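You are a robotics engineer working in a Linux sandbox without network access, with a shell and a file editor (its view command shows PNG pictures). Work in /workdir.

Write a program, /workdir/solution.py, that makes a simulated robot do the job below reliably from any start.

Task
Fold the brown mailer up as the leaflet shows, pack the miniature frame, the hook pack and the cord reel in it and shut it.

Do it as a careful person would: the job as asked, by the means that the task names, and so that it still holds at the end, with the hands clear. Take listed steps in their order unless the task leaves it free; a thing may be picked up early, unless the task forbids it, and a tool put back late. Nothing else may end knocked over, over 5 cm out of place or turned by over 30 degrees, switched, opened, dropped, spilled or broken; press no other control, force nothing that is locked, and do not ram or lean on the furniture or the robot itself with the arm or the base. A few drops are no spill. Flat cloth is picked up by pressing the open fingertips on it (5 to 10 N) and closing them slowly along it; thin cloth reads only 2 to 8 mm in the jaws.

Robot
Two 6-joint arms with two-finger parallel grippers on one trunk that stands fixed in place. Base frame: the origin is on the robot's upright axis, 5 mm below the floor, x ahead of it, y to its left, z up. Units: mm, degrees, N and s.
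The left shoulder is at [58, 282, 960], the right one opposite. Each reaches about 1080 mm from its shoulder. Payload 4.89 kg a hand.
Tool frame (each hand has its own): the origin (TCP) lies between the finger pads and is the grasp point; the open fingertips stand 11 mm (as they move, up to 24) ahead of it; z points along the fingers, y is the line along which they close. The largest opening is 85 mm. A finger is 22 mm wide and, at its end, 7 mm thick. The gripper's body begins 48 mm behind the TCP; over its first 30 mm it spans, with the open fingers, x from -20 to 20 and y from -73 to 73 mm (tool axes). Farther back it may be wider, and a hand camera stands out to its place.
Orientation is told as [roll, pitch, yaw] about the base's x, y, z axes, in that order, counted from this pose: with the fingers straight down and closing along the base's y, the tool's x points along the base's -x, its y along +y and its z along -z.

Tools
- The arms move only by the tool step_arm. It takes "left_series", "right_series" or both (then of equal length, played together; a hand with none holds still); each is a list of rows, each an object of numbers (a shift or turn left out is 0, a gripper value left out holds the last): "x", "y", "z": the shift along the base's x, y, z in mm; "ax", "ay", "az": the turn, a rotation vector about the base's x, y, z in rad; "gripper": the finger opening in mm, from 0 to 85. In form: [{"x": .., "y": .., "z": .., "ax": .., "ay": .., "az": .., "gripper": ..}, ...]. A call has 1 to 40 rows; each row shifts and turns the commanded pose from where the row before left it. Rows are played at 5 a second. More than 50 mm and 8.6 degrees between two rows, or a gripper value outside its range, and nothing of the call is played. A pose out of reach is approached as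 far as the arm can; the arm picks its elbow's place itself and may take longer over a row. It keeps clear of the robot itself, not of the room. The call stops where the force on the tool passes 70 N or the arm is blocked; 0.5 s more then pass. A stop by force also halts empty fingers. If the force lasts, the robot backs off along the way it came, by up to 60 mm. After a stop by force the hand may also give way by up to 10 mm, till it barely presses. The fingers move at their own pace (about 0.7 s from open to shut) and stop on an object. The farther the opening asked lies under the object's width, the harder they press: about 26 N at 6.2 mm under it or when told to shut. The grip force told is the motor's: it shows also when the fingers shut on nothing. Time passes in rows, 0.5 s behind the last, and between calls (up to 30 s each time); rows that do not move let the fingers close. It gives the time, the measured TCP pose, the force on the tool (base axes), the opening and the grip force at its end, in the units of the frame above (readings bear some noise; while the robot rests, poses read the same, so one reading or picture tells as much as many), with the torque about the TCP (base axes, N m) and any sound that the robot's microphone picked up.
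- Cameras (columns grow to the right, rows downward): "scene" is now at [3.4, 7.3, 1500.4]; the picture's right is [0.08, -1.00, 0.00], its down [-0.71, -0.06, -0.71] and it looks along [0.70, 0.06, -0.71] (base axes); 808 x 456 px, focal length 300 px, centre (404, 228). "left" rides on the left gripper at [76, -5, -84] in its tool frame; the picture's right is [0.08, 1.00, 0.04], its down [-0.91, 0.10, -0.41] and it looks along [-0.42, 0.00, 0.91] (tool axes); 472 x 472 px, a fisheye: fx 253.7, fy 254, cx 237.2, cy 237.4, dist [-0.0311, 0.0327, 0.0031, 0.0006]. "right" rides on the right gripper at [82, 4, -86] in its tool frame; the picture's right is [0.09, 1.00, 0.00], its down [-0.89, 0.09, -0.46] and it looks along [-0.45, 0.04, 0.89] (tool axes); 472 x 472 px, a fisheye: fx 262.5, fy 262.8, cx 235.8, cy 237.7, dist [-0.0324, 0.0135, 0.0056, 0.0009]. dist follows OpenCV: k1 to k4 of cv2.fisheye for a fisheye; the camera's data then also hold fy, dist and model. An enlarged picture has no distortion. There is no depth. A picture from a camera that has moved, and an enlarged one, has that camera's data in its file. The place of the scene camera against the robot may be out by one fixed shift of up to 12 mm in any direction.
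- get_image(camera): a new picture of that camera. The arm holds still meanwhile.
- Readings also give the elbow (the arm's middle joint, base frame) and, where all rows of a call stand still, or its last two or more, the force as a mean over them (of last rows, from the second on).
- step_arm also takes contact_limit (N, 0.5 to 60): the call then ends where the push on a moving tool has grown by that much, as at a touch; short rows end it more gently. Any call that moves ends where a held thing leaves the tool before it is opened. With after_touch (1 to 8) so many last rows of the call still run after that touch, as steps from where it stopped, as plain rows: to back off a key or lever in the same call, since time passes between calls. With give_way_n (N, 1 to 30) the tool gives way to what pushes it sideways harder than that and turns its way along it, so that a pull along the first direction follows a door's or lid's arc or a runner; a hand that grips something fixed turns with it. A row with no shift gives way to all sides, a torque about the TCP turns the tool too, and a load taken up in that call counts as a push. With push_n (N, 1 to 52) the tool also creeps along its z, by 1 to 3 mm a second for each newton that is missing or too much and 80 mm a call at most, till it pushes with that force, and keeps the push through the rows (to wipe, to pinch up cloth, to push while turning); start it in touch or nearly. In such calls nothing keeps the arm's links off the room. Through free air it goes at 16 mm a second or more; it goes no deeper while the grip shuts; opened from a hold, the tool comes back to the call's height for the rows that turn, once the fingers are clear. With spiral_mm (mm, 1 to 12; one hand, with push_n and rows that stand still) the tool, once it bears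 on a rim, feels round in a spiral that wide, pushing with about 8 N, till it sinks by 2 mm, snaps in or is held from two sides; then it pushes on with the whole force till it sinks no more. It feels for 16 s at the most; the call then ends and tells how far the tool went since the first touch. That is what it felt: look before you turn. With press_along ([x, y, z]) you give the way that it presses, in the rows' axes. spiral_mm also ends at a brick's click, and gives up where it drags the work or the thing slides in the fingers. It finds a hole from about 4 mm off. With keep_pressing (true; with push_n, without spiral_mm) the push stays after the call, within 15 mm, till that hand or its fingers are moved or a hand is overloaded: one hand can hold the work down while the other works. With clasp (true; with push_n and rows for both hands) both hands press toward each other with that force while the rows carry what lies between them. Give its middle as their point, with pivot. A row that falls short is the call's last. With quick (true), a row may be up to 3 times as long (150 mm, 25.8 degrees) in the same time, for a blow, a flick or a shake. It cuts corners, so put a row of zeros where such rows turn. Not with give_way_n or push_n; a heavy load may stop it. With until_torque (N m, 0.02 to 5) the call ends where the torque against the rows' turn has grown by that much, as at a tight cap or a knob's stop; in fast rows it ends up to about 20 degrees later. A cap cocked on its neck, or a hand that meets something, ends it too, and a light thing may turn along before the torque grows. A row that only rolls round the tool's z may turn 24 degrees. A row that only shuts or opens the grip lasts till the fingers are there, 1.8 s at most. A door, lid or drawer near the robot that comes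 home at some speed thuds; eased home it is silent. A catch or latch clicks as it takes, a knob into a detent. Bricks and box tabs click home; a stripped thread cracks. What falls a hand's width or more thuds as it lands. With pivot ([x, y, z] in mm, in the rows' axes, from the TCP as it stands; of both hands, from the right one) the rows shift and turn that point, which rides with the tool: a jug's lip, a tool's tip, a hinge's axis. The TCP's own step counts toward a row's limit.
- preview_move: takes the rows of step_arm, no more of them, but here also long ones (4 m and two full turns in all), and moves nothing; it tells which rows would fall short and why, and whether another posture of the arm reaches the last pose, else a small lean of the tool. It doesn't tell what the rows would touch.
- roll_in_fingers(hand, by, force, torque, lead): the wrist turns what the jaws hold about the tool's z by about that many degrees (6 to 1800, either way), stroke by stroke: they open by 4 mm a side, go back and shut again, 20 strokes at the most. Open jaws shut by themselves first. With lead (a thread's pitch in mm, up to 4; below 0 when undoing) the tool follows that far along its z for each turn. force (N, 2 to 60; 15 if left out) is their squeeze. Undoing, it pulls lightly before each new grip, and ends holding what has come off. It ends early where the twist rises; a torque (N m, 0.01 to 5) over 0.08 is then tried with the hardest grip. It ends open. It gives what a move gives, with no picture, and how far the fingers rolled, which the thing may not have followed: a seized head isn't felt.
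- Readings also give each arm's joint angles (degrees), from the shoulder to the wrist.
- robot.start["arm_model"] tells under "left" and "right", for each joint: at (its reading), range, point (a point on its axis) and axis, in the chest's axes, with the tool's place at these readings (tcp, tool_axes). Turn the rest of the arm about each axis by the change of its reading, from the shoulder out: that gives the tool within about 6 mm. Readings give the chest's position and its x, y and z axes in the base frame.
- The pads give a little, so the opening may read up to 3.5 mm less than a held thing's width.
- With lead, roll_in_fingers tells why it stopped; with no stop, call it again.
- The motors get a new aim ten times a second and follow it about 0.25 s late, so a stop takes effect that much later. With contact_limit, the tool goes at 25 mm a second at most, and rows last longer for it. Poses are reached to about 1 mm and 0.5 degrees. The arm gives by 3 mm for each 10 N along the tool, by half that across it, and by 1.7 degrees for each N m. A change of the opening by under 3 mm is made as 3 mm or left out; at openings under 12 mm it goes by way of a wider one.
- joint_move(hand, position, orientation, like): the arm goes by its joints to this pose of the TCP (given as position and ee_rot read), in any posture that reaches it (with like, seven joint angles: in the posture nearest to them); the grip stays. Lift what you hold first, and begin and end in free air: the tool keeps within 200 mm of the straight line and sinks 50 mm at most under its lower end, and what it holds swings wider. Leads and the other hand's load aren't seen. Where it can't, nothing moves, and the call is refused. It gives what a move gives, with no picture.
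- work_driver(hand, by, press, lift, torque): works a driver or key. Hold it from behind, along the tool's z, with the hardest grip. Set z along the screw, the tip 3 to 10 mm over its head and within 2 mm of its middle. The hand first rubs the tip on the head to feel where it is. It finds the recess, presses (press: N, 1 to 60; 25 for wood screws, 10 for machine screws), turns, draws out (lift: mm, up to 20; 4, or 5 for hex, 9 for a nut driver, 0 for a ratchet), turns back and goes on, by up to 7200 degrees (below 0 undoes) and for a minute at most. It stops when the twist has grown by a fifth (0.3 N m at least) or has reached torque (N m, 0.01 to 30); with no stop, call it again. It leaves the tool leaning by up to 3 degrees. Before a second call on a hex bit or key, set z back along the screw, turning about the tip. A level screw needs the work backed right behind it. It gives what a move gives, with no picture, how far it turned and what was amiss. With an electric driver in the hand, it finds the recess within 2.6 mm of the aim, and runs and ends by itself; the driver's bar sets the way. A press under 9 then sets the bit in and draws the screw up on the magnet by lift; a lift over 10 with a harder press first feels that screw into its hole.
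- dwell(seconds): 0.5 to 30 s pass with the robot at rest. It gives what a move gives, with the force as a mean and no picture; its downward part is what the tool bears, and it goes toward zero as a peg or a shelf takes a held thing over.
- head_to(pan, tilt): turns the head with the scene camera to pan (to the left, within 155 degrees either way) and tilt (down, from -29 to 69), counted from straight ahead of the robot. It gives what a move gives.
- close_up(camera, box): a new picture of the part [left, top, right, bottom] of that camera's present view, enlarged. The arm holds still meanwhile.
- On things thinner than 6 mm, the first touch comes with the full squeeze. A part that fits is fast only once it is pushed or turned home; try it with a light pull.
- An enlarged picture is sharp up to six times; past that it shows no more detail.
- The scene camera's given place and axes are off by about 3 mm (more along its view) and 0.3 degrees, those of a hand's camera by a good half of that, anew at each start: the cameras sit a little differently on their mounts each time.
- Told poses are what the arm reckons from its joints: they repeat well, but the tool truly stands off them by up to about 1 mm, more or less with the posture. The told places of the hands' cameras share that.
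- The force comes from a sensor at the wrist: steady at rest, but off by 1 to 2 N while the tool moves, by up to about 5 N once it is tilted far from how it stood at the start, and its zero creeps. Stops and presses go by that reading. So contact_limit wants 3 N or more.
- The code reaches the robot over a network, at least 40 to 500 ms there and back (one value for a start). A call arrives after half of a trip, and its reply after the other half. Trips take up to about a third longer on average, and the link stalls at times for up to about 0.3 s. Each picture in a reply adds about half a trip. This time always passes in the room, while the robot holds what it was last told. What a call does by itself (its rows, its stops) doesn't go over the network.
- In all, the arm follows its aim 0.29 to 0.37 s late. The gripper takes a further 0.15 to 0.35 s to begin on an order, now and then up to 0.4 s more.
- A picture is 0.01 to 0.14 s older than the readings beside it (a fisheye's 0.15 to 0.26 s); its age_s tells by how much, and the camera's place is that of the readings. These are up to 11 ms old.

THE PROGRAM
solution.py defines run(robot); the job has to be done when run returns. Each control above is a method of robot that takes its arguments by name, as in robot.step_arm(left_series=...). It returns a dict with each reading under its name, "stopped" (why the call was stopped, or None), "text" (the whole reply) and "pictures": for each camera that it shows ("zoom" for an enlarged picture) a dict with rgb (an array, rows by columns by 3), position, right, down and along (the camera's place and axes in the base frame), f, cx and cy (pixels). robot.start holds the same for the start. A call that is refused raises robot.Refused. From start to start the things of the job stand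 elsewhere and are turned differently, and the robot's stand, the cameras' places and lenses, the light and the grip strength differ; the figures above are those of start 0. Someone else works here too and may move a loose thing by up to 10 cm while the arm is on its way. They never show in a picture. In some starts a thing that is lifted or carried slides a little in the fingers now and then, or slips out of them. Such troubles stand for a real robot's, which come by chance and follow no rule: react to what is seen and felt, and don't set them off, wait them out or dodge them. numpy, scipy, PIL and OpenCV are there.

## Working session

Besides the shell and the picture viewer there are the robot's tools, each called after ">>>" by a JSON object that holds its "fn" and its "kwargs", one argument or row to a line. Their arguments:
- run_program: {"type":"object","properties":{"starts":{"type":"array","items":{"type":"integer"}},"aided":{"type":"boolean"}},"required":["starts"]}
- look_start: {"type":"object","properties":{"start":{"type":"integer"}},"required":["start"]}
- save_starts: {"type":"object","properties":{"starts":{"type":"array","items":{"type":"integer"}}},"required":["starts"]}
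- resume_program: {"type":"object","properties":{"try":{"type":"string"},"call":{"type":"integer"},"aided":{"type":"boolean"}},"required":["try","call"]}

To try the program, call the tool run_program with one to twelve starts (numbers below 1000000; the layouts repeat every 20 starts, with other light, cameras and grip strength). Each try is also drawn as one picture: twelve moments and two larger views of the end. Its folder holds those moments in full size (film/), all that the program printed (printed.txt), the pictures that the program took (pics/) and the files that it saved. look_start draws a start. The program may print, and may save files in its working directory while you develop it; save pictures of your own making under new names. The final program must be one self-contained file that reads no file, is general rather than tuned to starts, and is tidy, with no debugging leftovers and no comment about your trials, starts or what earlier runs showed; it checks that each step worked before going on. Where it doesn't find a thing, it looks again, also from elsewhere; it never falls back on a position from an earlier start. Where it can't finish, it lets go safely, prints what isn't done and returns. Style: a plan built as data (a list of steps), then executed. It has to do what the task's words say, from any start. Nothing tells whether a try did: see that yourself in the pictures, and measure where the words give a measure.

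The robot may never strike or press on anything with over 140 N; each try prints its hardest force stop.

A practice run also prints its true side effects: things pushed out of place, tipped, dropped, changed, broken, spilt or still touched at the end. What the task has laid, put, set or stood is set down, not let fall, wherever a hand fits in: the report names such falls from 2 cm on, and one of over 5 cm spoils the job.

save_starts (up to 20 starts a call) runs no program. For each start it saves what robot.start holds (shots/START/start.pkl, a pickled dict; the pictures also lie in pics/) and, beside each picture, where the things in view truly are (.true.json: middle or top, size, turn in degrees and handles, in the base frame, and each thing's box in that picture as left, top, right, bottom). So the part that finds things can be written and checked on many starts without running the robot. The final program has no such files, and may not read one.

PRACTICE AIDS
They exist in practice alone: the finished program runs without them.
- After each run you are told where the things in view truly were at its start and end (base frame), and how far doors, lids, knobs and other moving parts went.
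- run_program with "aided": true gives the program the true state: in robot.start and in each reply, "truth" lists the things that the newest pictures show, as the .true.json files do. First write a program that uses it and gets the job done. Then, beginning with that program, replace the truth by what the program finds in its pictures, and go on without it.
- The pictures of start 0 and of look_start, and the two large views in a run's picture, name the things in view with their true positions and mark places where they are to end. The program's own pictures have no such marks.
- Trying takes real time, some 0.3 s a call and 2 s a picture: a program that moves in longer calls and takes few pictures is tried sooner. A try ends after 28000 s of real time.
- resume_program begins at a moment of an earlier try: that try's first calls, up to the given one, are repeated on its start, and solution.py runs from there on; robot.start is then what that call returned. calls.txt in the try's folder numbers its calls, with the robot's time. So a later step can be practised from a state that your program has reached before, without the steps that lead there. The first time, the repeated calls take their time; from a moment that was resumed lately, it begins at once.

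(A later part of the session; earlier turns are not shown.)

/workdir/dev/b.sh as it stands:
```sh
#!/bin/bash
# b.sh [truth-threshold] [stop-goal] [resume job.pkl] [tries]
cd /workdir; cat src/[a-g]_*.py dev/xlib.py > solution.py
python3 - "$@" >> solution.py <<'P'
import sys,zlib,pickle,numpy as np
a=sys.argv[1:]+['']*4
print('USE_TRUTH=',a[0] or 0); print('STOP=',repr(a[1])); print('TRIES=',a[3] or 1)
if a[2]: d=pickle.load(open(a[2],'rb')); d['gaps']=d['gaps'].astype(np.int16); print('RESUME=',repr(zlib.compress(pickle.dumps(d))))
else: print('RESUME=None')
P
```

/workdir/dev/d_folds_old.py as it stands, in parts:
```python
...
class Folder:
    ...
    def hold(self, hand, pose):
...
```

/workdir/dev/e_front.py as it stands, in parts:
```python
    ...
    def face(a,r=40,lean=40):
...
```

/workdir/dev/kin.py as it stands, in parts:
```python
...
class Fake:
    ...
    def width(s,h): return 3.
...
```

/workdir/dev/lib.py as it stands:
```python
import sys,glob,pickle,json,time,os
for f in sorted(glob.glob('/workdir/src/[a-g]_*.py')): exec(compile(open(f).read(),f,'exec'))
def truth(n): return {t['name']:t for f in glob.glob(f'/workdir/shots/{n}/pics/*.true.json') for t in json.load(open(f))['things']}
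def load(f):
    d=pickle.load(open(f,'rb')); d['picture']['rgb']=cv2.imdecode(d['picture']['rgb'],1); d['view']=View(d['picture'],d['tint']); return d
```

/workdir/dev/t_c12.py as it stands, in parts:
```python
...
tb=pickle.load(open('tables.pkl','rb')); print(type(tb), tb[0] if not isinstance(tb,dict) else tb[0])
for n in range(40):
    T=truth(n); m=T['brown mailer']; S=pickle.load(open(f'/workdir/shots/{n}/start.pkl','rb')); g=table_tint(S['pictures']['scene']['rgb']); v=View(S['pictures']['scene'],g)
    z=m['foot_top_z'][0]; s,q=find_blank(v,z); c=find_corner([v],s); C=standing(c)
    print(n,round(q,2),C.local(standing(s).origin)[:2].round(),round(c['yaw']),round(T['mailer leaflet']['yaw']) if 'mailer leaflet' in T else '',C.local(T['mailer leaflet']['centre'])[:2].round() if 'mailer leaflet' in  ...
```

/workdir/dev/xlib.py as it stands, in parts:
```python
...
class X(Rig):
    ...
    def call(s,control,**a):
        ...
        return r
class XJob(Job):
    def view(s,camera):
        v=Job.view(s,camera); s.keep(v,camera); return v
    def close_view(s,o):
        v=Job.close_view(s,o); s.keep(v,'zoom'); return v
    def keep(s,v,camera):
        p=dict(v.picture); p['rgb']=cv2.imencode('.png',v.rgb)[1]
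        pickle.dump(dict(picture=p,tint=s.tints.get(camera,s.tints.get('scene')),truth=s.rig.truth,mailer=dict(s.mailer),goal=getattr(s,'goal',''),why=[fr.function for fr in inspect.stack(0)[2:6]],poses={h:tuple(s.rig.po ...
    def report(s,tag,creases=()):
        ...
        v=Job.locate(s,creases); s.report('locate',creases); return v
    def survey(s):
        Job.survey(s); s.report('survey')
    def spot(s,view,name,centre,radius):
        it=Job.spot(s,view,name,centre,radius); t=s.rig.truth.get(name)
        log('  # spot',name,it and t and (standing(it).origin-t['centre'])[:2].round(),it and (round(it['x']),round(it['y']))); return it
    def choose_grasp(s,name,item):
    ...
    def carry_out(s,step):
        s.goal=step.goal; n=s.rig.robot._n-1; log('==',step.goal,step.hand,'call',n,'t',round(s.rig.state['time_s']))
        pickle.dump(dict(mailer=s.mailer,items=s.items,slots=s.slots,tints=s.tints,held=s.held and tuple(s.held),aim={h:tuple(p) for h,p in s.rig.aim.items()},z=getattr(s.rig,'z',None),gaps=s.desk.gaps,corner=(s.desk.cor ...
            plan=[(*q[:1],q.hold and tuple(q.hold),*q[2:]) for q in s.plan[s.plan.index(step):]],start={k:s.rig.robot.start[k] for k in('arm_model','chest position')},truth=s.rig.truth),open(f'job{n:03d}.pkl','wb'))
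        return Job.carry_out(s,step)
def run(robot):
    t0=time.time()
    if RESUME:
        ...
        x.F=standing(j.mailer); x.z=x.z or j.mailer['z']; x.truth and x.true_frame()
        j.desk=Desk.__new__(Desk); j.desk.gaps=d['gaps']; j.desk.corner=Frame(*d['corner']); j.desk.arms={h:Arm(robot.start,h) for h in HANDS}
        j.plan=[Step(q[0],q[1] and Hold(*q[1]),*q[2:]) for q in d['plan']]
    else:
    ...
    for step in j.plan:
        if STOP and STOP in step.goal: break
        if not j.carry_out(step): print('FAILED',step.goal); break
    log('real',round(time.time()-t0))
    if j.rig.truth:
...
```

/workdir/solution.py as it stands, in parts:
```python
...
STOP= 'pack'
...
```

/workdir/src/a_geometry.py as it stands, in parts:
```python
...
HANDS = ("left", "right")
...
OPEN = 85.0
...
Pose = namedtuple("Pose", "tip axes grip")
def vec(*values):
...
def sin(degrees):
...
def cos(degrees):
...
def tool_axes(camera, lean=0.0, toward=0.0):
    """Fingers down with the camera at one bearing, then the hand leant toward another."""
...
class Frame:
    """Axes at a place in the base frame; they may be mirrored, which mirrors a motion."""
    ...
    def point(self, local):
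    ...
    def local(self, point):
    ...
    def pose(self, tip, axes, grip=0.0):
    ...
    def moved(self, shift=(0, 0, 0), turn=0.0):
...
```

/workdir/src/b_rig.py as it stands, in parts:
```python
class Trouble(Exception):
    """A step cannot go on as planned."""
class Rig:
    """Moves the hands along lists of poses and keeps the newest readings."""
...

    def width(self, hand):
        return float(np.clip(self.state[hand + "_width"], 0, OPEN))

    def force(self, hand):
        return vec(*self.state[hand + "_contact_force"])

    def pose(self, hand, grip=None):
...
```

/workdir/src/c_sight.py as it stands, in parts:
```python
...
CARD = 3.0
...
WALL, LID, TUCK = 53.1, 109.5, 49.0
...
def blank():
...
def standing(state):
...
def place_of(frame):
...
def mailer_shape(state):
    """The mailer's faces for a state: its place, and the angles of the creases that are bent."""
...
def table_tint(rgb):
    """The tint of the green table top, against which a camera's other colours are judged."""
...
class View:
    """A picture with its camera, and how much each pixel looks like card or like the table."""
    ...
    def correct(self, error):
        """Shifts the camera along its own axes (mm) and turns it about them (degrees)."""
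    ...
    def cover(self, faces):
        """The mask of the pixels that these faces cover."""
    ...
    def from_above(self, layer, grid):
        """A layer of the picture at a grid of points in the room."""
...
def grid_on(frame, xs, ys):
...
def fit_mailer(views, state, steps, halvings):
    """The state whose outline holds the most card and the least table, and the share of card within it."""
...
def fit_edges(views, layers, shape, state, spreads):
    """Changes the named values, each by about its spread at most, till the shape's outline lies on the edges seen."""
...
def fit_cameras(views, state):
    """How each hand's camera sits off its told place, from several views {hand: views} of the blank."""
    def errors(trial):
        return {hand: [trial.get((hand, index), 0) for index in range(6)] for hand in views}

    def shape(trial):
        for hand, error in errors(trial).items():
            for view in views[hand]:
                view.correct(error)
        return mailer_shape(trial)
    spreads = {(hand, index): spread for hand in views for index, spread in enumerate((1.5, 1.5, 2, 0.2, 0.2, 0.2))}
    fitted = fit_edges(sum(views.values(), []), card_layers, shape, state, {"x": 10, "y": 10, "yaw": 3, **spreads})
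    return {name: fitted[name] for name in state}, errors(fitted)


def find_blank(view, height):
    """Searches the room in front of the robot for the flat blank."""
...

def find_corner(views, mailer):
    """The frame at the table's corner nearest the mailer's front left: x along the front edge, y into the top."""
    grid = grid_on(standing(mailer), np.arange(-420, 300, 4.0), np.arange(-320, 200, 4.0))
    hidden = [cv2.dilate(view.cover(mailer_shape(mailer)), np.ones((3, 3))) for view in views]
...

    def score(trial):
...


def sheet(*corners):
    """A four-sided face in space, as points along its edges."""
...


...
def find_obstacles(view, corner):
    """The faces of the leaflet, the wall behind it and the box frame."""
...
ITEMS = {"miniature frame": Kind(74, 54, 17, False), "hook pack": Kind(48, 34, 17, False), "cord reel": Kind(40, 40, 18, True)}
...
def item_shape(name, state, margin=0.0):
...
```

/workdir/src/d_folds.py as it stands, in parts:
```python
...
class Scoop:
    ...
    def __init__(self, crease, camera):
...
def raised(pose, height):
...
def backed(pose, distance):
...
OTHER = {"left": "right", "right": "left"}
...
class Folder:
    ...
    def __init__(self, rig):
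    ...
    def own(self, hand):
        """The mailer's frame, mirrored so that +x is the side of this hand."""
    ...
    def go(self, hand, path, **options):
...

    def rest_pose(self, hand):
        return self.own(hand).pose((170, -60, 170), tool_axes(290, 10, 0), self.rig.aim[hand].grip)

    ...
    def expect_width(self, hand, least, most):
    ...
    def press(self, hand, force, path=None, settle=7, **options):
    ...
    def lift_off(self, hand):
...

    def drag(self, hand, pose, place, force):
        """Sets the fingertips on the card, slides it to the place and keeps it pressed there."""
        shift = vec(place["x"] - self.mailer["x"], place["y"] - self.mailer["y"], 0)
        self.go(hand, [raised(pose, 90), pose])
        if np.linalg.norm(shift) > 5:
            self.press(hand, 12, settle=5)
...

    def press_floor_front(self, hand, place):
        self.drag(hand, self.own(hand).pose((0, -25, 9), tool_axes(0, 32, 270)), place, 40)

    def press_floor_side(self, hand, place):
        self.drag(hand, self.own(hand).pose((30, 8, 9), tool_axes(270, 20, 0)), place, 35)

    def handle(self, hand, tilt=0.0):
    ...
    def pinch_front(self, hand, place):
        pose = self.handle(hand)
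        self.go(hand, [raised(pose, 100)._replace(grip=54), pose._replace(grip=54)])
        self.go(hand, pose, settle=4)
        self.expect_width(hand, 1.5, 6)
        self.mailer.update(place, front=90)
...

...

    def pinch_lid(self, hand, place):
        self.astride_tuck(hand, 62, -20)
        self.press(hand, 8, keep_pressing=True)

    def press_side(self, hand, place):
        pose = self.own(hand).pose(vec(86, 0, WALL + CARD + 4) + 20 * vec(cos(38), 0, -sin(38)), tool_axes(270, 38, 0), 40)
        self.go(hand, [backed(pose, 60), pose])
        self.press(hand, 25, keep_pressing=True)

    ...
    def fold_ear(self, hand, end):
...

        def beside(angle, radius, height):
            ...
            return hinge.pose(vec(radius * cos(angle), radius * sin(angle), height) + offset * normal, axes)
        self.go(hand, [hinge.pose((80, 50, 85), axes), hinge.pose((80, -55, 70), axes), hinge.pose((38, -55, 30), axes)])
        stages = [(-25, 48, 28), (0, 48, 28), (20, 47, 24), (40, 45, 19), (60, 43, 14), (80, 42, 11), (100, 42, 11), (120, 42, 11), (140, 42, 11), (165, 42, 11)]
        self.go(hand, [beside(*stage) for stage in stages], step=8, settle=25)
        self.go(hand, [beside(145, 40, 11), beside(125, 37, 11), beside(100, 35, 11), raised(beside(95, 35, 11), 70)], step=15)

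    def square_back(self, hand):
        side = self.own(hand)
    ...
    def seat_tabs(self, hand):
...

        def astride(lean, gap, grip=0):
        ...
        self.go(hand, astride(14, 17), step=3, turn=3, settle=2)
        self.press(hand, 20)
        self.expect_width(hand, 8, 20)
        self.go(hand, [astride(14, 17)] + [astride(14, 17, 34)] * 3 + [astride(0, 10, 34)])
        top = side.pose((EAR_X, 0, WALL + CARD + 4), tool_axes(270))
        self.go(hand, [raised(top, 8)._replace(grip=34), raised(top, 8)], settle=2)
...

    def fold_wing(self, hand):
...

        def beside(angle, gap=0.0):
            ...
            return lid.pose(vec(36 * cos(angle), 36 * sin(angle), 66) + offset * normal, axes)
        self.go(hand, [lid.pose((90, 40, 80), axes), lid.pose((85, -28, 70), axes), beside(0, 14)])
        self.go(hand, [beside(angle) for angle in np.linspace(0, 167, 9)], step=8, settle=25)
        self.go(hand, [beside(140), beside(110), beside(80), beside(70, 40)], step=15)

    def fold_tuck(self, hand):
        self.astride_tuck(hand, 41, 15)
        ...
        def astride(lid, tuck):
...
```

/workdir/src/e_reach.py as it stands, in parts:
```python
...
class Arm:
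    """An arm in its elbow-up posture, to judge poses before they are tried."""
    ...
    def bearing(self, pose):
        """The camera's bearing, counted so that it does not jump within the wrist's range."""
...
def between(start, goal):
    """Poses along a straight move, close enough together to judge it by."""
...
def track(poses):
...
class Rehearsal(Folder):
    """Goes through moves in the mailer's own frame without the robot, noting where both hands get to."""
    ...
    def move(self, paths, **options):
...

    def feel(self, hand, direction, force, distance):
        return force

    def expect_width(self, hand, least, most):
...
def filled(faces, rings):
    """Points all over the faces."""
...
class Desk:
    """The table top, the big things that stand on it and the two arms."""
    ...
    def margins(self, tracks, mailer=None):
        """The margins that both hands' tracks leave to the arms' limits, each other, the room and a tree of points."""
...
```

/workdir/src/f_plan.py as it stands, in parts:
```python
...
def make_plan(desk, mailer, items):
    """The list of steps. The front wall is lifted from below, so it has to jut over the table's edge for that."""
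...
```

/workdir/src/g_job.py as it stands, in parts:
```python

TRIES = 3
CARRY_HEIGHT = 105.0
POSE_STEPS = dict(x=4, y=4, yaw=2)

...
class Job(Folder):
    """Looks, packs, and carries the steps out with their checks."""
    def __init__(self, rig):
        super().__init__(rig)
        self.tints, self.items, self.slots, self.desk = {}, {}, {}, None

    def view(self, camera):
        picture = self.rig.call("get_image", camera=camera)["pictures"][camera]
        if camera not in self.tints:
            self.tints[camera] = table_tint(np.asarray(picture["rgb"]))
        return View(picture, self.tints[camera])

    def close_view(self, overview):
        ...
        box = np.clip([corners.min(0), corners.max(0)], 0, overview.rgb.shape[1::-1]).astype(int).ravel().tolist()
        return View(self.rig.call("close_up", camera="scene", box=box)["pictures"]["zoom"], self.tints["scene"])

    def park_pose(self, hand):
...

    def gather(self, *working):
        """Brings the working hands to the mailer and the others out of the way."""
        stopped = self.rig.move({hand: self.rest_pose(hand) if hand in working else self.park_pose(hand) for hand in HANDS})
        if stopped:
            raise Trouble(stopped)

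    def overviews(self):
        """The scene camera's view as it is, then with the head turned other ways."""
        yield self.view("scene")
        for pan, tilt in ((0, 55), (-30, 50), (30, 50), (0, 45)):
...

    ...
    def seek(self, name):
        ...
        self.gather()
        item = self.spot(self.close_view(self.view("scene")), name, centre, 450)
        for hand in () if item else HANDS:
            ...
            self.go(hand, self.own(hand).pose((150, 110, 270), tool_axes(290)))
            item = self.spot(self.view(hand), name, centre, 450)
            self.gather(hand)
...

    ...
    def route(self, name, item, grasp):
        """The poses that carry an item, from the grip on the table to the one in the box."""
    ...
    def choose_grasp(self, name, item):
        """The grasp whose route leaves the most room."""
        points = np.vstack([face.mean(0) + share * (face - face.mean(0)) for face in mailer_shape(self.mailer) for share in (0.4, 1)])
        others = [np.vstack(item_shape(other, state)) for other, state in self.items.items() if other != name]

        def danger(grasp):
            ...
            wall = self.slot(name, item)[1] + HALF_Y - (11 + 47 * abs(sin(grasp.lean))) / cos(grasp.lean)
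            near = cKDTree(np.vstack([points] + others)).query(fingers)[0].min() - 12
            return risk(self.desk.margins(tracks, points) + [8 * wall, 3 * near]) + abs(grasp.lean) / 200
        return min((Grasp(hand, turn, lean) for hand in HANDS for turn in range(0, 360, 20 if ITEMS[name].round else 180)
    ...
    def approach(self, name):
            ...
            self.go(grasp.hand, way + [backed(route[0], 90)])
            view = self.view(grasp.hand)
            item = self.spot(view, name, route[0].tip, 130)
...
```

```bash
cd /workdir && python3 - <<'E'
p='src/d_folds.py'; s=open(p).read()
s=s.replace('''        self.press(hand, 20)
        self.expect_width(hand, 8, 20)
        self.go(hand, [astride(14, 17)] + [astride(14, 17, 34)] * 3 + [astride(0, 10, 34)])
''','''        self.expect_width(hand, 8, 20)
        self.go(hand, [astride(14, 17, 34)] * 3 + [astride(0, 10, 34)])
''')
s=s.replace('''    def drag(self, hand, pose, place, force):
        """Sets the fingertips on the card, slides it to the place and keeps it pressed there."""
        shift = vec(place["x"] - self.mailer["x"], place["y"] - self.mailer["y"], 0)
        self.go(hand, [raised(pose, 90), pose])
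''','''    def hover(self, hand, pose):
        """Goes to a pose from which the mailer is about to be taken."""
        self.go(hand, pose)

    def drag(self, hand, tip, axes, place, force):
        """Sets the fingertips on the card, slides it to the place and keeps it pressed there."""
        self.hover(hand, raised(self.own(hand).pose(tip, axes), 100))
        self.go(hand, self.own(hand).pose(tip, axes))
        shift = vec(place["x"] - self.mailer["x"], place["y"] - self.mailer["y"], 0)
''')
s=s.replace("self.drag(hand, self.own(hand).pose((0, -25, 9), tool_axes(0, 32, 270)), place, 40)","self.drag(hand, (0, -25, 9), tool_axes(0, 32, 270), place, 40)")
s=s.replace("self.drag(hand, self.own(hand).pose((30, 8, 9), tool_axes(270, 20, 0)), place, 35)","self.drag(hand, (30, 8, 9), tool_axes(270, 20, 0), place, 35)")
s=s.replace('''        pose = self.handle(hand)
        self.go(hand, [raised(pose, 100)._replace(grip=54), pose._replace(grip=54)])
        self.go(hand, pose, settle=4)
''','''        self.hover(hand, raised(self.handle(hand), 100)._replace(grip=54))
        self.go(hand, self.handle(hand)._replace(grip=54))
        self.go(hand, self.handle(hand), settle=4)
''')
s=s.replace('''        pose = self.own(hand).pose(vec(86, 0, WALL + CARD + 4) + 20 * vec(cos(38), 0, -sin(38)), tool_axes(270, 38, 0), 40)
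        self.go(hand, [backed(pose, 60), pose])
''','''        pose = vec(86, 0, WALL + CARD + 4) + 20 * vec(cos(38), 0, -sin(38)), tool_axes(270, 38, 0), 40
        self.hover(hand, backed(self.own(hand).pose(*pose), 80))
        self.go(hand, self.own(hand).pose(*pose))
''')
s=s.replace('''    def pinch_lid(self, hand, place):
''','''    def pinch_lid(self, hand, place):
        self.hover(hand, self.rest_pose(hand))
''')
s=s.replace("pose((170, -60, 170), tool_axes(290, 10, 0), self.rig.aim[hand].grip)","pose((165, -40, 175), tool_axes(camera, 10, 0), self.rig.aim[hand].grip)").replace("def rest_pose(self, hand):","def rest_pose(self, hand, camera=255):")
s=s.replace('''        self.go(hand, [hinge.pose((80, 50, 85), axes),''','''        halfway = self.rest_pose(hand, 300 + 40 * end)
        self.go(hand, [halfway, hinge.pose((80, 50, 85), axes),''')
s=s.replace('''raised(beside(95, 35, 11), 70)], step=15)
''','''raised(beside(95, 35, 11), 70)], step=15)
        self.go(hand, halfway)
''')
s=s.replace("self.go(hand, [lid.pose((90, 40, 80), axes),","self.go(hand, [self.rest_pose(hand, 320), lid.pose((90, 40, 80), axes),")
s=s.replace('''beside(80), beside(70, 40)], step=15)
''','''beside(80), beside(70, 40)], step=15)
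        self.go(hand, self.rest_pose(hand, 320))
''')
open(p,'w').write(s)

p='src/c_sight.py'; s=open(p).read()
a=s.index("    grid = grid_on(standing(mailer), np.arange(-420, 300, 4.0)"); b=s.index("def sheet(")
s=s[:a]+'''    marks = np.arange(-420, 421, 3.0)
    grid = grid_on(standing(mailer), marks, marks)
    hidden = [cv2.dilate(view.cover(mailer_shape(mailer)), np.ones((3, 3))) for view in views]
    layer = sum(view.from_above((3 * view.table - view.lit) * (1 - mask), grid) for view, mask in zip(views, hidden))
    layer *= np.hypot(*np.meshgrid(marks, marks)) < marks[-1]
    corners = []
    for turn in np.arange(-45, 45, 0.5):
        turned = cv2.warpAffine(layer, cv2.getRotationMatrix2D((len(marks) // 2,) * 2, turn, 1), layer.shape)
        _, value, _, (column, row) = cv2.minMaxLoc(turned[::-1, ::-1].cumsum(0).cumsum(1))
        corners.append((value, turn, -marks[column], -marks[row]))
    _, turn, x, y = max(corners)
    return standing(mailer).moved(turn=turn).moved((x, y, 0))


'''+s[b:]
s=s.replace('''    """How each hand's camera sits off its told place, from several views {hand: views} of the blank."""
    def errors(trial):
        return {hand: [trial.get((hand, index), 0) for index in range(6)] for hand in views}

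    def shape(trial):
        for hand, error in errors(trial).items():
            for view in views[hand]:
                view.correct(error)
        return mailer_shape(trial)
    spreads = {(hand, index): spread for hand in views for index, spread in enumerate((1.5, 1.5, 2, 0.2, 0.2, 0.2))}
''','''    """The blank's state, and how each camera sits off its told place, from {camera: views} of it."""
    def errors(trial):
        return {camera: [trial.get((camera, index), 0) for index in range(6)] for camera in views}

    def shape(trial):
        for camera, error in errors(trial).items():
            for view in views[camera]:
                view.correct(error)
        return mailer_shape(trial)
    spreads = {(camera, index): spread for camera in views
               for index, spread in enumerate([1.8] * 3 + [0.2] * 3 if camera in HANDS else [8] * 3 + [0.3] * 3)}
''')
open(p,'w').write(s)

p='src/g_job.py'; s=open(p).read()
s=s.replace('''        self.tints, self.items, self.slots, self.desk = {}, {}, {}, None

    def view(self, camera):
        picture = self.rig.call("get_image", camera=camera)["pictures"][camera]
        if camera not in self.tints:
            self.tints[camera] = table_tint(np.asarray(picture["rgb"]))
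        return View(picture, self.tints[camera])
''','''        self.errors = {camera: (0,) * 6 for camera in ("scene", *HANDS)}
        self.tints, self.items, self.slots, self.desk = {}, {}, {}, None

    def views(self, *cameras):
        """New views, taken once the arms have come to rest."""
        self.rig.call("dwell", seconds=0.5)
        return [self.seen_by(camera, self.rig.call("get_image", camera=camera)["pictures"][camera]) for camera in cameras]

    def seen_by(self, camera, picture):
        if camera not in self.tints:
            self.tints[camera] = table_tint(np.asarray(picture["rgb"]))
        return View(picture, self.tints[camera], self.errors[camera])
''')
s=s.replace('''return View(self.rig.call("close_up", camera="scene", box=box)["pictures"]["zoom"], self.tints["scene"])''','''return self.seen_by("scene", self.rig.call("close_up", camera="scene", box=box)["pictures"]["zoom"])''')
s=s.replace('''    def gather(self, *working):
        """Brings the working hands to the mailer and the others out of the way."""
        stopped = self.rig.move({hand: self.rest_pose(hand) if hand in working else self.park_pose(hand) for hand in HANDS})
        if stopped:
            raise Trouble(stopped)
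''','''    def go_both(self, paths):
        stopped = self.rig.move(paths)
        if stopped:
            raise Trouble(stopped)

    def gather(self, *working):
        """Brings the working hands to the mailer and the others out of the way."""
        self.go_both({hand: self.rest_pose(hand) if hand in working else self.park_pose(hand) for hand in HANDS})
''')
s=s.replace('yield self.view("scene")','yield from self.views("scene")')
a=s.index("    def survey"); b=s.index("    def spot(")
s=s[:a]+'''    def look_down(self, camera):
        """Both hands' views of the blank, with their cameras at that bearing."""
        middle = standing(self.mailer).point((0, 0, 190))
        self.go_both({hand: Pose(middle + (0, side, 0), tool_axes(camera), OPEN) for hand, side in zip(HANDS, (130, -130))})
        return self.views(*HANDS)

    def feel_table(self):
        above = self.own("left").pose((10, 0, CARD + 9), tool_axes(290))
        self.go_both({"left": raised(above, 100), "right": self.rest_pose("right")})
        self.go("left", above)
        self.press("left", 5, settle=10)
        self.mailer["z"] = self.rig.aim["left"].tip[2] - CARD
        self.lift_off("left")

    def survey(self):
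        """Finds the blank, the table's height and edges, the cameras' errors, the items and what else stands by."""
        self.gather()
        for overview in self.overviews():
            self.mailer, match = find_blank(overview, DESK_HEIGHT)
            if match > 0.8:
                break
        else:
            raise Trouble("the flat mailer is nowhere to be seen")
        close = self.close_view(overview)
        self.mailer, _ = fit_mailer(self.look_down(180), self.mailer, dict(x=16, y=16, z=8, yaw=4), 4)
        self.feel_table()
        left, right = zip(*(self.look_down(camera) for camera in (110, 180, 250)))
        self.mailer, _ = fit_mailer(left + right, self.mailer, POSE_STEPS, 2)
        if fit_mailer([overview], self.mailer, {}, 0)[1] < 0.85:
            raise Trouble("the mailer has been moved")
        self.mailer, self.errors = fit_cameras(dict(left=[*left], right=[*right], scene=[overview, close]), self.mailer)
        corner = find_corner([overview], self.mailer)
        self.desk = Desk(self.rig.robot.start, corner, find_obstacles(overview, corner))
        spotted = {name: self.spot(close, name, standing(self.mailer).point((0, 130, 0)), 420) for name in ITEMS}
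        self.items = {name: item for name, item in spotted.items() if item}

    def locate(self, creases=()):
        """Fits the mailer's place and these creases to both hands' pictures; searches round if it has been moved."""
        views = self.views(*HANDS)
        steps = {**POSE_STEPS, **{crease: 8 for crease in creases}}
        self.mailer, match = fit_mailer(views, self.mailer, steps, 2)
        self.mailer = fit_edges(views, card_layers, mailer_shape, self.mailer, steps)
        return views

    def hover(self, hand, pose):
        self.go(hand, pose)
        self.locate({"lid"})

'''+s[b:]
s=s.replace('self.close_view(self.view("scene"))','self.close_view(*self.views("scene"))').replace("self.spot(self.view(hand),","self.spot(*self.views(hand),").replace("view = self.view(grasp.hand)","view, = self.views(grasp.hand)")
s=s.replace('''        points = np.vstack([face.mean(0) + share * (face - face.mean(0)) for face in mailer_shape(self.mailer) for share in (0.4, 1)])
        others = [np.vstack(item_shape(other, state)) for other, state in self.items.items() if other != name]
''','''        mailer = cKDTree(filled(mailer_shape(self.mailer), 3))
        others = cKDTree(np.vstack([mailer.data] + [np.vstack(item_shape(other, state)) for other, state in self.items.items() if other != name]))
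''').replace("cKDTree(np.vstack([points] + others)).query(fingers)","others.query(fingers)").replace("self.desk.margins(tracks, points)","self.desk.margins(tracks, mailer)")
s=s.replace("TRIES = 3\n","TRIES = 3\nDESK_HEIGHT = 745.0\n")
open(p,'w').write(s)

p='dev/xlib.py'; s=open(p).read()
s=s.replace('''    def view(s,camera):
        v=Job.view(s,camera); s.keep(v,camera); return v
    def close_view(s,o):
        v=Job.close_view(s,o); s.keep(v,'zoom'); return v
''','''    def seen_by(s,camera,picture):
        v=Job.seen_by(s,camera,picture); s.keep(v,camera); return v
''').replace("pickle.dump(dict(picture=p,","pickle.dump(dict(picture=p,error=s.errors[camera],").replace("inspect.stack(0)[2:6]","inspect.stack(0)[2:8]")
s=s.replace("gaps=s.desk.gaps,","errors=s.errors,obstacles=[np.float32(f) for f in s.desk.obstacles],")
s=s.replace("j.desk=Desk.__new__(Desk); j.desk.gaps=d['gaps']; j.desk.corner=Frame(*d['corner']); j.desk.arms={h:Arm(robot.start,h) for h in HANDS}","j.desk=Desk(robot.start,Frame(*d['corner']),d['obstacles']); j.errors=d['errors']")
s=s.replace("class XJob(Job):","_Desk=Desk\nclass Desk(_Desk):\n    def __init__(s,start,corner,obstacles): _Desk.__init__(s,start,corner,obstacles); s.obstacles=obstacles\nclass XJob(Job):")
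s=s.replace("        return Job.carry_out(s,step)","        return not(STOP and STOP in step.goal) and Job.carry_out(s,step)").replace("        if STOP and STOP in step.goal: break\n","")
open(p,'w').write(s)
p='dev/b.sh'; s=open(p).read(); s=s.replace(" d['gaps']=d['gaps'].astype(np.int16);",""); open(p,'w').write(s)
p='dev/lib.py'; s=open(p).read(); s=s.replace("View(d['picture'],d['tint'])","View(d['picture'],d['tint'],d.get('error',(0,)*6))"); open(p,'w').write(s)
E
cd dev; sed -i 's/c=find_corner(\[v\],s); C=standing(c)/C=find_corner([v],s); c=place_of(C)/' t_c12.py; python3 t_c12.py | tail -20 | cut -c1-100
```

```text
0 1.0 [312. 117.] -39 -39 [247. 540.] | 1 1.0 [189. 156.] -38 -38 [240. 533.]
2 1.0 [180. 147.] -43 -43 [253. 525.] | 3 0.99 [228. 138.] -51  
4 0.99 [303. 171.] -60   | 5 1.0 [288. 159.] -42 -43 [246. 533.]
6 1.0 [219. 108.] -52 -53 [248. 528.] | 7 0.99 [279. 105.] -45 -46 [270. 523.]
8 1.0 [267. 117.] -58   | 9 1.0 [258. 129.] -50 -51 [250. 540.]
10 1.0 [255.  99.] -101   | 11 0.99 [309. 120.] -36 -35 [271. 527.]
12 0.98 [276.  69.] -48 -48 [247. 540.] | 13 0.99 [261. 111.] -100  
14 1.0 [237. 132.] -54   | 15 0.99 [321. 123.] -49  
16 1.0 [228. 123.] -96 -96 [259. 533.] | 17 0.99 [420. 171.] -42 -43 [409. 524.]
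18 0.99 [186. 144.] -57   | 19 0.99 [300. 120.] -49 -49 [285. 525.]
20 1.0 [312. 117.] -39 -39 [252. 528.] | 21 0.99 [189. 156.] -38 -38 [254. 529.]
22 1.0 [177. 147.] -43 -43 [252. 533.] | 23 0.98 [228. 138.] -51  
24 1.0 [252. 159.] -58 -57 [256. 532.] | 25 1.0 [282. 159.] -43 -43 [244. 531.]
26 1.0 [219. 111.] -52 -53 [241. 524.] | 27 0.99 [309. 105.] -46 -46 [292. 525.]
28 0.99 [264. 114.] -57   | 29 1.0 [258. 129.] -51 -50 [237. 538.]
30 0.99 [282. 126.] -108   | 31 0.99 [318. 123.] -36  
32 1.0 [279.  72.] -48   | 33 0.99 [288. 147.] -110  
34 1.0 [270. 201.] -60   | 35 1.0 [321. 120.] -48  
36 0.99 [228. 123.] -96   | 37 1.0 [288. 168.] -42 -43 [272. 533.]
38 1.0 [249. 147.] -55   | 39 1.0 [264. 114.] -49 -49 [240. 526.]
```

```bash
cd /workdir/dev && cat > t_lay.py <<'E'
from lib import *
tiles=[]
for n in map(int,sys.argv[1:]):
    S=pickle.load(open(f'/workdir/shots/{n}/start.pkl','rb')); g=table_tint(S['pictures']['scene']['rgb']); v=View(S['pictures']['scene'],g)
    print(n,g)
    tiles.append(np.vstack([v.rgb[130:430,240:640,::-1],(np.dstack([v.blue,v.table,v.card])*255).astype('u1')[130:430,240:640]]))
cv2.imwrite('m.png',np.hstack(tiles))
E
python3 t_lay.py 17 30 34
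```

```text
17 [-0.15392439  0.1084675 ]
30 [-0.1533256   0.10306613]
34 [-0.15219706  0.11576085]
```

View /workdir/dev/m.png

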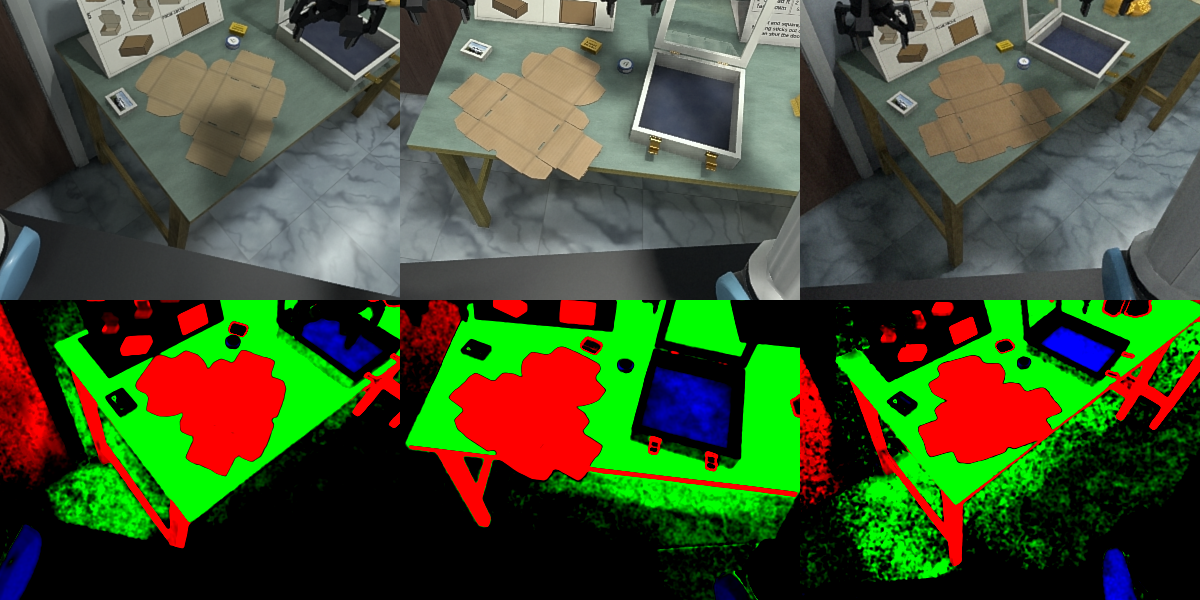

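```bash
cd /workdir && python3 - <<'E'
p='src/c_sight.py'; s=open(p).read()
a=s.index("    marks = np.arange(-420, 421, 3.0)"); b=s.index("def sheet(")
s=s[:a]+'''    cell, half = 2.0, 250
    marks = cell * np.arange(half, -half - 1, -1)
    bare = 1 - cv2.dilate(view.cover(mailer_shape(mailer)), np.ones((5, 5)))
    layers = view.from_above(np.dstack([bare * view.table, bare * (1 - view.table)]), grid_on(standing(mailer), marks, marks))
    corners = []
    for turn in np.arange(-45, 45, 0.5):
        turned = cv2.warpAffine(layers, cv2.getRotationMatrix2D((half, half), turn, 1), layers.shape[:2])
        edges = sum((np.roll(turned[..., 0], 2, axis) * np.roll(turned[..., 1], -2, axis)).cumsum(1 - axis) for axis in (0, 1))
        _, value, _, (column, row) = cv2.minMaxLoc(edges[half:, half:])
        corners.append((value, turn, -cell * column, -cell * row))
    _, turn, x, y = max(corners)
    return standing(mailer).moved(turn=turn).moved((x, y, 0))


'''+s[b:]
s=s.replace("def find_corner(views, mailer)","def find_corner(view, mailer)")
open(p,'w').write(s)
E
sed -i 's/find_corner(\[overview\]/find_corner(overview/' src/g_job.py
cd dev; sed -i 's/find_corner(\[v\],s)/find_corner(v,s)/' t_c12.py t_plan.py t_obs.py; sed -i "s/^for n in range(40)/for n in [k+j for k in range(20) for j in (0,20)]/" t_c12.py; time python3 t_c12.py | tail -20 | cut -c1-100
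```

```text
0 1.0 [312. 118.] -39 -39 [247. 541.] | 20 1.0 [312. 118.] -39 -39 [252. 529.] | 1 1.0 [188. 156.] -
21 0.99 [190. 156.] -38 -38 [255. 529.]
2 1.0 [178. 148.] -43 -43 [251. 526.] | 22 1.0 [180. 146.] -43 -43 [255. 532.] | 3 0.99 [228. 138.] 
23 0.98 [228. 138.] -51  
4 0.99 [254. 162.] -58   | 24 1.0 [252. 158.] -58 -57 [256. 531.] | 5 1.0 [288. 158.] -43 -43 [243. 
25 1.0 [282. 160.] -43 -43 [244. 532.]
6 1.0 [218. 108.] -52 -53 [247. 528.] | 26 1.0 [220. 112.] -52 -53 [242. 525.] | 7 0.99 [280. 104.] 
27 0.99 [280. 106.] -46 -46 [267. 526.]
8 1.0 [268. 118.] -58   | 28 0.99 [264. 116.] -57   | 9 1.0 [258. 130.] -50 -51 [250. 541.]
29 1.0 [258. 128.] -51 -50 [237. 537.]
10 1.0 [258.  98.] -101   | 30 0.99 [260. 100.] -101   | 11 0.99 [310. 122.] -36 -35 [272. 529.]
31 0.99 [310. 124.] -36  
12 0.98 [276.  72.] -48 -48 [251. 543.] | 32 1.0 [278.  74.] -48   | 13 0.99 [262. 114.] -100  
33 0.99 [258. 112.] -100  
14 1.0 [238. 134.] -54   | 34 1.0 [236. 136.] -54   | 15 0.99 [322. 122.] -49  
35 1.0 [322. 122.] -48  
16 1.0 [228. 124.] -96 -96 [259. 534.] | 36 0.99 [228. 124.] -96   | 17 0.99 [292. 172.] -42 -43 [28
37 1.0 [288. 168.] -42 -43 [272. 533.]
18 0.99 [184. 144.] -56   | 38 1.0 [184. 142.] -56   | 19 0.99 [268. 120.] -49 -49 [253. 525.]
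39 1.0 [266. 116.] -49 -49 [242. 528.]
real	0m27.980s
user	0m35.745s
sys	0m0.896s
```

```bash
cd /workdir
cd dev && cat > t_plan.py <<'E'
from lib import *
N9='far near bench j6 sing s1 s2 s3 obst'.split()
def worst(mg,n=9): i=np.argmin(mg); return f"{'lrx'[i//n]}.{(N9+['box'])[i%n] if i<2*n else ''} {mg[i]:.0f}"
def setup(n):
    T=truth(n); m=T['brown mailer']; S=pickle.load(open(f'/workdir/shots/{n}/start.pkl','rb')); v=View(S['pictures']['scene'],table_tint(S['pictures']['scene']['rgb']))
    z=m['foot_top_z'][0]; s,_=find_blank(v,z); C=find_corner(v,s); D=Desk(S,C,find_obstacles(v,C))
    items={k:dict(x=T[k]['centre'][0],y=T[k]['centre'][1],z=z,yaw=T[k]['yaw'],length=T[k]['size'][0],width=T[k]['size'][1]) for k in ITEMS if k in T}
    class R: pass
    r=R(); r.start=S; j=Job(Rig(r)); j.desk=D; j.items=items; j.mailer=s
    return j
if __name__=='__main__':
  for n in map(int,sys.argv[1:]):
    j=setup(n); D,s,items=j.desk,j.mailer,j.items; z=s['z']; t=time.time()
    P=make_plan(D,s,items); mid=standing(s).point((0,0,190))
    out=[worst(D.margins({h:track([Pose(mid+(0,y,0),tool_axes(c),OPEN) for c in(110,180,250)]+[j.rest_pose(h),j.park_pose(h)]) for h,y in zip(HANDS,(130,-130))}))]
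    for st in(P[:2],P[2:3],P[3:12]+P[15:]):
        F=standing({**st[0].hold.place,'z':z}); zero=dict(x=0,y=0,yaw=0)
        tr=Rehearsal([q._replace(hold=q.hold._replace(place=zero)) for q in st]).tracks; mg=D.margins({h:(F.point(a),F.axes@b) for h,(a,b) in tr.items()})
        out.append(f"{st[-1].hand[0]} {D.corner.local(F.origin)[:2].round().astype(int)} {place_of(F)['yaw']-place_of(D.corner)['yaw']:.0f} {worst(mg)}")
    t=time.time()-t; j.mailer={**s,**P[3].hold.place}
    for q in P[:12]: j.mailer.update(q.leaves)
    for k in items:
        g=j.choose_grasp(k,items[k]); rt=j.route(k,items[k],g); rt=[backed(rt[0],90)]+rt
        mg=D.margins({g.hand:track([p for l in zip(rt,rt[1:]) for p in between(*l)]),OTHER[g.hand]:track([j.park_pose(OTHER[g.hand])])},cKDTree(filled(mailer_shape(j.mailer),3)))
        out.append(f"{g.hand[0]}{g.lean} {worst(mg,10)}")
    print(n,round(t),' | '.join(out),flush=True)
E
export OMP_NUM_THREADS=1; (python3 t_plan.py 0 1 22 23 4 5 6 7 8 9 > /tmp/a.txt 2>&1 &  python3 t_plan.py 10 11 12 13 14 15 36 17 18 19 > /tmp/b.txt 2>&1; wait); cat /tmp/a.txt /tmp/b.txt
```

```text
Traceback (most recent call last):
  File "/workdir/dev/t_plan.py", line 14, in <module>
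    P=make_plan(D,s,items); mid=standing(s).point((0,0,190))
  File "/workdir/src/f_plan.py", line 81, in make_plan
    tray = best_place(desk, items, lambda hand, place: tray_steps("left", place) + lid_steps(hand), at_edge, turned)
  File "/workdir/src/f_plan.py", line 56, in best_place
    tracks = Rehearsal(steps_for(hand, dict(x=0, y=0, yaw=0))).tracks
             ~~~~~~~~~^^^^^^^^^^^^^^^^^^^^^^^^^^^^^^^^^^^^^^^^
  File "/workdir/src/e_reach.py", line 91, in __init__
    self.perform(step)
    ~~~~~~~~~~~~^^^^^^
  File "/workdir/src/d_folds.py", line 81, in perform
    getattr(self, step.action)(step.hand, *step.arguments)
    ~~~~~~~~~~~~~~~~~~~~~~~~~~^^^^^^^^^^^^^^^^^^^^^^^^^^^^
  File "/workdir/src/d_folds.py", line 294, in roll_side
    self.seat_tabs(hand)
    ~~~~~~~~~~~~~~^^^^^^
  File "/workdir/src/d_folds.py", line 306, in seat_tabs
    if self.rig.width(hand) < 12 + 32 * sin(lean):
       ^^^^^^^^^^^^^^
AttributeError: 'Rehearsal' object has no attribute 'width'
Traceback (most recent call last):
  File "/workdir/dev/t_plan.py", line 14, in <module>
    P=make_plan(D,s,items); mid=standing(s).point((0,0,190))
  File "/workdir/src/f_plan.py", line 81, in make_plan
    tray = best_place(desk, items, lambda hand, place: tray_steps("left", place) + lid_steps(hand), at_edge, turned)
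  File "/workdir/src/f_plan.py", line 56, in best_place
    tracks = Rehearsal(steps_for(hand, dict(x=0, y=0, yaw=0))).tracks
             ~~~~~~~~~^^^^^^^^^^^^^^^^^^^^^^^^^^^^^^^^^^^^^^^^
  File "/workdir/src/e_reach.py", line 91, in __init__
    self.perform(step)
    ~~~~~~~~~~~~^^^^^^
  File "/workdir/src/d_folds.py", line 81, in perform
    getattr(self, step.action)(step.hand, *step.arguments)
    ~~~~~~~~~~~~~~~~~~~~~~~~~~^^^^^^^^^^^^^^^^^^^^^^^^^^^^
  File "/workdir/src/d_folds.py", line 294, in roll_side
    self.seat_tabs(hand)
    ~~~~~~~~~~~~~~^^^^^^
  File "/workdir/src/d_folds.py", line 306, in seat_tabs
    if self.rig.width(hand) < 12 + 32 * sin(lean):
       ^^^^^^^^^^^^^^
AttributeError: 'Rehearsal' object has no attribute 'width'
```

```bash
cd /workdir && python3 - <<'E'
p='src/e_reach.py'; s=open(p).read()
s=s.replace('''    def feel(self, hand, direction, force, distance):
        return force
''','''    def width(self, hand):
        return OPEN

    def feel(self, hand, direction, force, distance):
        return force
''')
open(p,'w').write(s)
E
cat > dev/p.sh <<'E'
cd /workdir/dev; export OMP_NUM_THREADS=1; (python3 t_plan.py 0 1 22 23 4 5 6 7 8 9 > /tmp/a.txt 2>&1 &  python3 t_plan.py 10 11 12 13 14 15 36 17 18 19 > /tmp/b.txt 2>&1; wait); cat /tmp/a.txt; grep -q Traceback /tmp/a.txt || cat /tmp/b.txt
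E
bash dev/p.sh
```

```text
0 5 x. 164 | l [295  50] -14 l.far 10 | r [301  72] -14 x. 71 | l [191 127] -30 r.far 37 | l8 l.box 44 | l-22 l.far -33 | l15 l.obst 28
1 3 l.s1 154 | l [162  70] -17 l.obst 73 | r [161  69] -17 x. 71 | l [201 124] -50 l.far 34 | l8 l.box 44 | r-15 r.obst 40 | r15 r.obst 34
22 1 l.s1 158 | l [143  53] -22 r.bench 84 | r [103  63] -22 r.bench 70 | l [143 143] -40 l.s1 49 | l8 l.obst 28 | r30 r.obst -55 | r8 r.box 52
23 5 r.obst 51 | l [217  49] -7 l.far 49 | r [241  79] -7 x. 71 | l [131 134] -30 l.far 43 | l30 l.obst 17 | r22 r.obst -28 | r22 r.obst -6
4 5 r.obst 20 | l [278  86] 18 r.s1 78 | r [346  68] 18 r.s1 54 | l [266  98] -10 r.obst 33 | l8 l.box 44 | l30 l.obst -16 | r22 r.obst -30
5 5 r.far 36 | l [301  49] 7 l.far -8 | r [278  79] 7 x. 71 | l [138 109] -20 r.far 16 | l8 l.box 39 | l8 l.box 41 | r30 r.obst 11
6 2 l.bench 163 | l [218  98] -3 l.obst 37 | r [117  83] -3 r.s2 4 | l [187 113] -10 l.s1 18 | l15 l.box 45 | r15 r.box 40 | r8 r.box 44
7 4 l.j6 120 | l [288  86] 24 r.j6 57 | r [370  48] 24 x. 71 | r [260 128] -50 r.obst 27 | r8 r.box 44 | r8 r.obst -2 | r-8 r.box 29
8 5 l.far 144 | r [265  48] -2 r.far 22 | r [326  70] -2 r.s1 68 | r [186 100] -10 x. 27 | r8 r.box 41 | r8 r.box 53 | r15 r.box 38
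9 5 r.obst 155 | l [262 110] 10 l.obst 46 | r [329  76] 10 r.s1 42 | r [249 131] -40 x. 51 | l8 l.box 44 | r8 r.obst 33 | r22 r.obst 15
10 4 x. 164 | r [236  53] -26 r.obst 39 | l [304  56] -26 l.s1 66 | l [194 111] 10 r.obst 32 | l8 l.box 44 | r8 r.box 28 | r-15 r.obst 38
11 4 r.far 49 | l [326  85] 24 r.j6 81 | r [228  61] 24 x. 71 | l [208 141] -50 r.far 25 | l-30 l.obst 11 | l8 l.box 53 | l15 l.obst 22
12 5 r.obst 147 | l [276  72] 0 l.obst 64 | r [276  71] 0 x. 71 | l [196 126] -30 r.obst 37 | l8 l.obst 44 | l30 l.box -5 | l22 l.obst -33
13 5 x. 164 | r [255  54] -7 r.far 13 | l [258  79] -7 x. 71 | l [178 109] 0 l.far 26 | l8 l.j6 10 | r8 r.box 27 | r8 r.obst 49
14 3 x. 164 | l [212  48] -17 l.far -11 | r [155  69] -17 r.s1 63 | l [165  99] -10 x. 39 | l8 l.obst 37 | r30 r.box 6 | r8 r.obst 43
15 5 l.far 130 | l [325  52] 2 l.far 12 | r [384  70] 2 x. 71 | r [244 125] -30 r.far 23 | l8 l.box 44 | r8 r.obst 45 | r15 r.box 38
36 5 r.s1 142 | r [222 105] -18 l.bench 58 | l [273  68] -18 l.bench 15 | r [133 123] -10 r.bench 39 | l8 l.j6 2 | r22 r.obst 28 | r8 r.box 52
17 4 l.j6 117 | l [315 127] 27 r.j6 38 | r [335  43] 27 x. 71 | r [255 123] -40 x. 51 | l8 l.box 44 | r15 r.obst 31 | r8 r.obst 33
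18 2 x. 164 | r [162  99] -26 x. 41 | l [142  57] -26 x. 10 | r [152 137] -30 x. 51 | l8 l.box 30 | r15 r.box 40 | r8 r.obst 51
19 4 x. 121 | l [275 101] 19 r.j6 43 | r [244  66] 19 x. 71 | r [164 121] -20 x. 40 | l-15 l.box 21 | r8 r.obst 38 | r15 r.box 38
```

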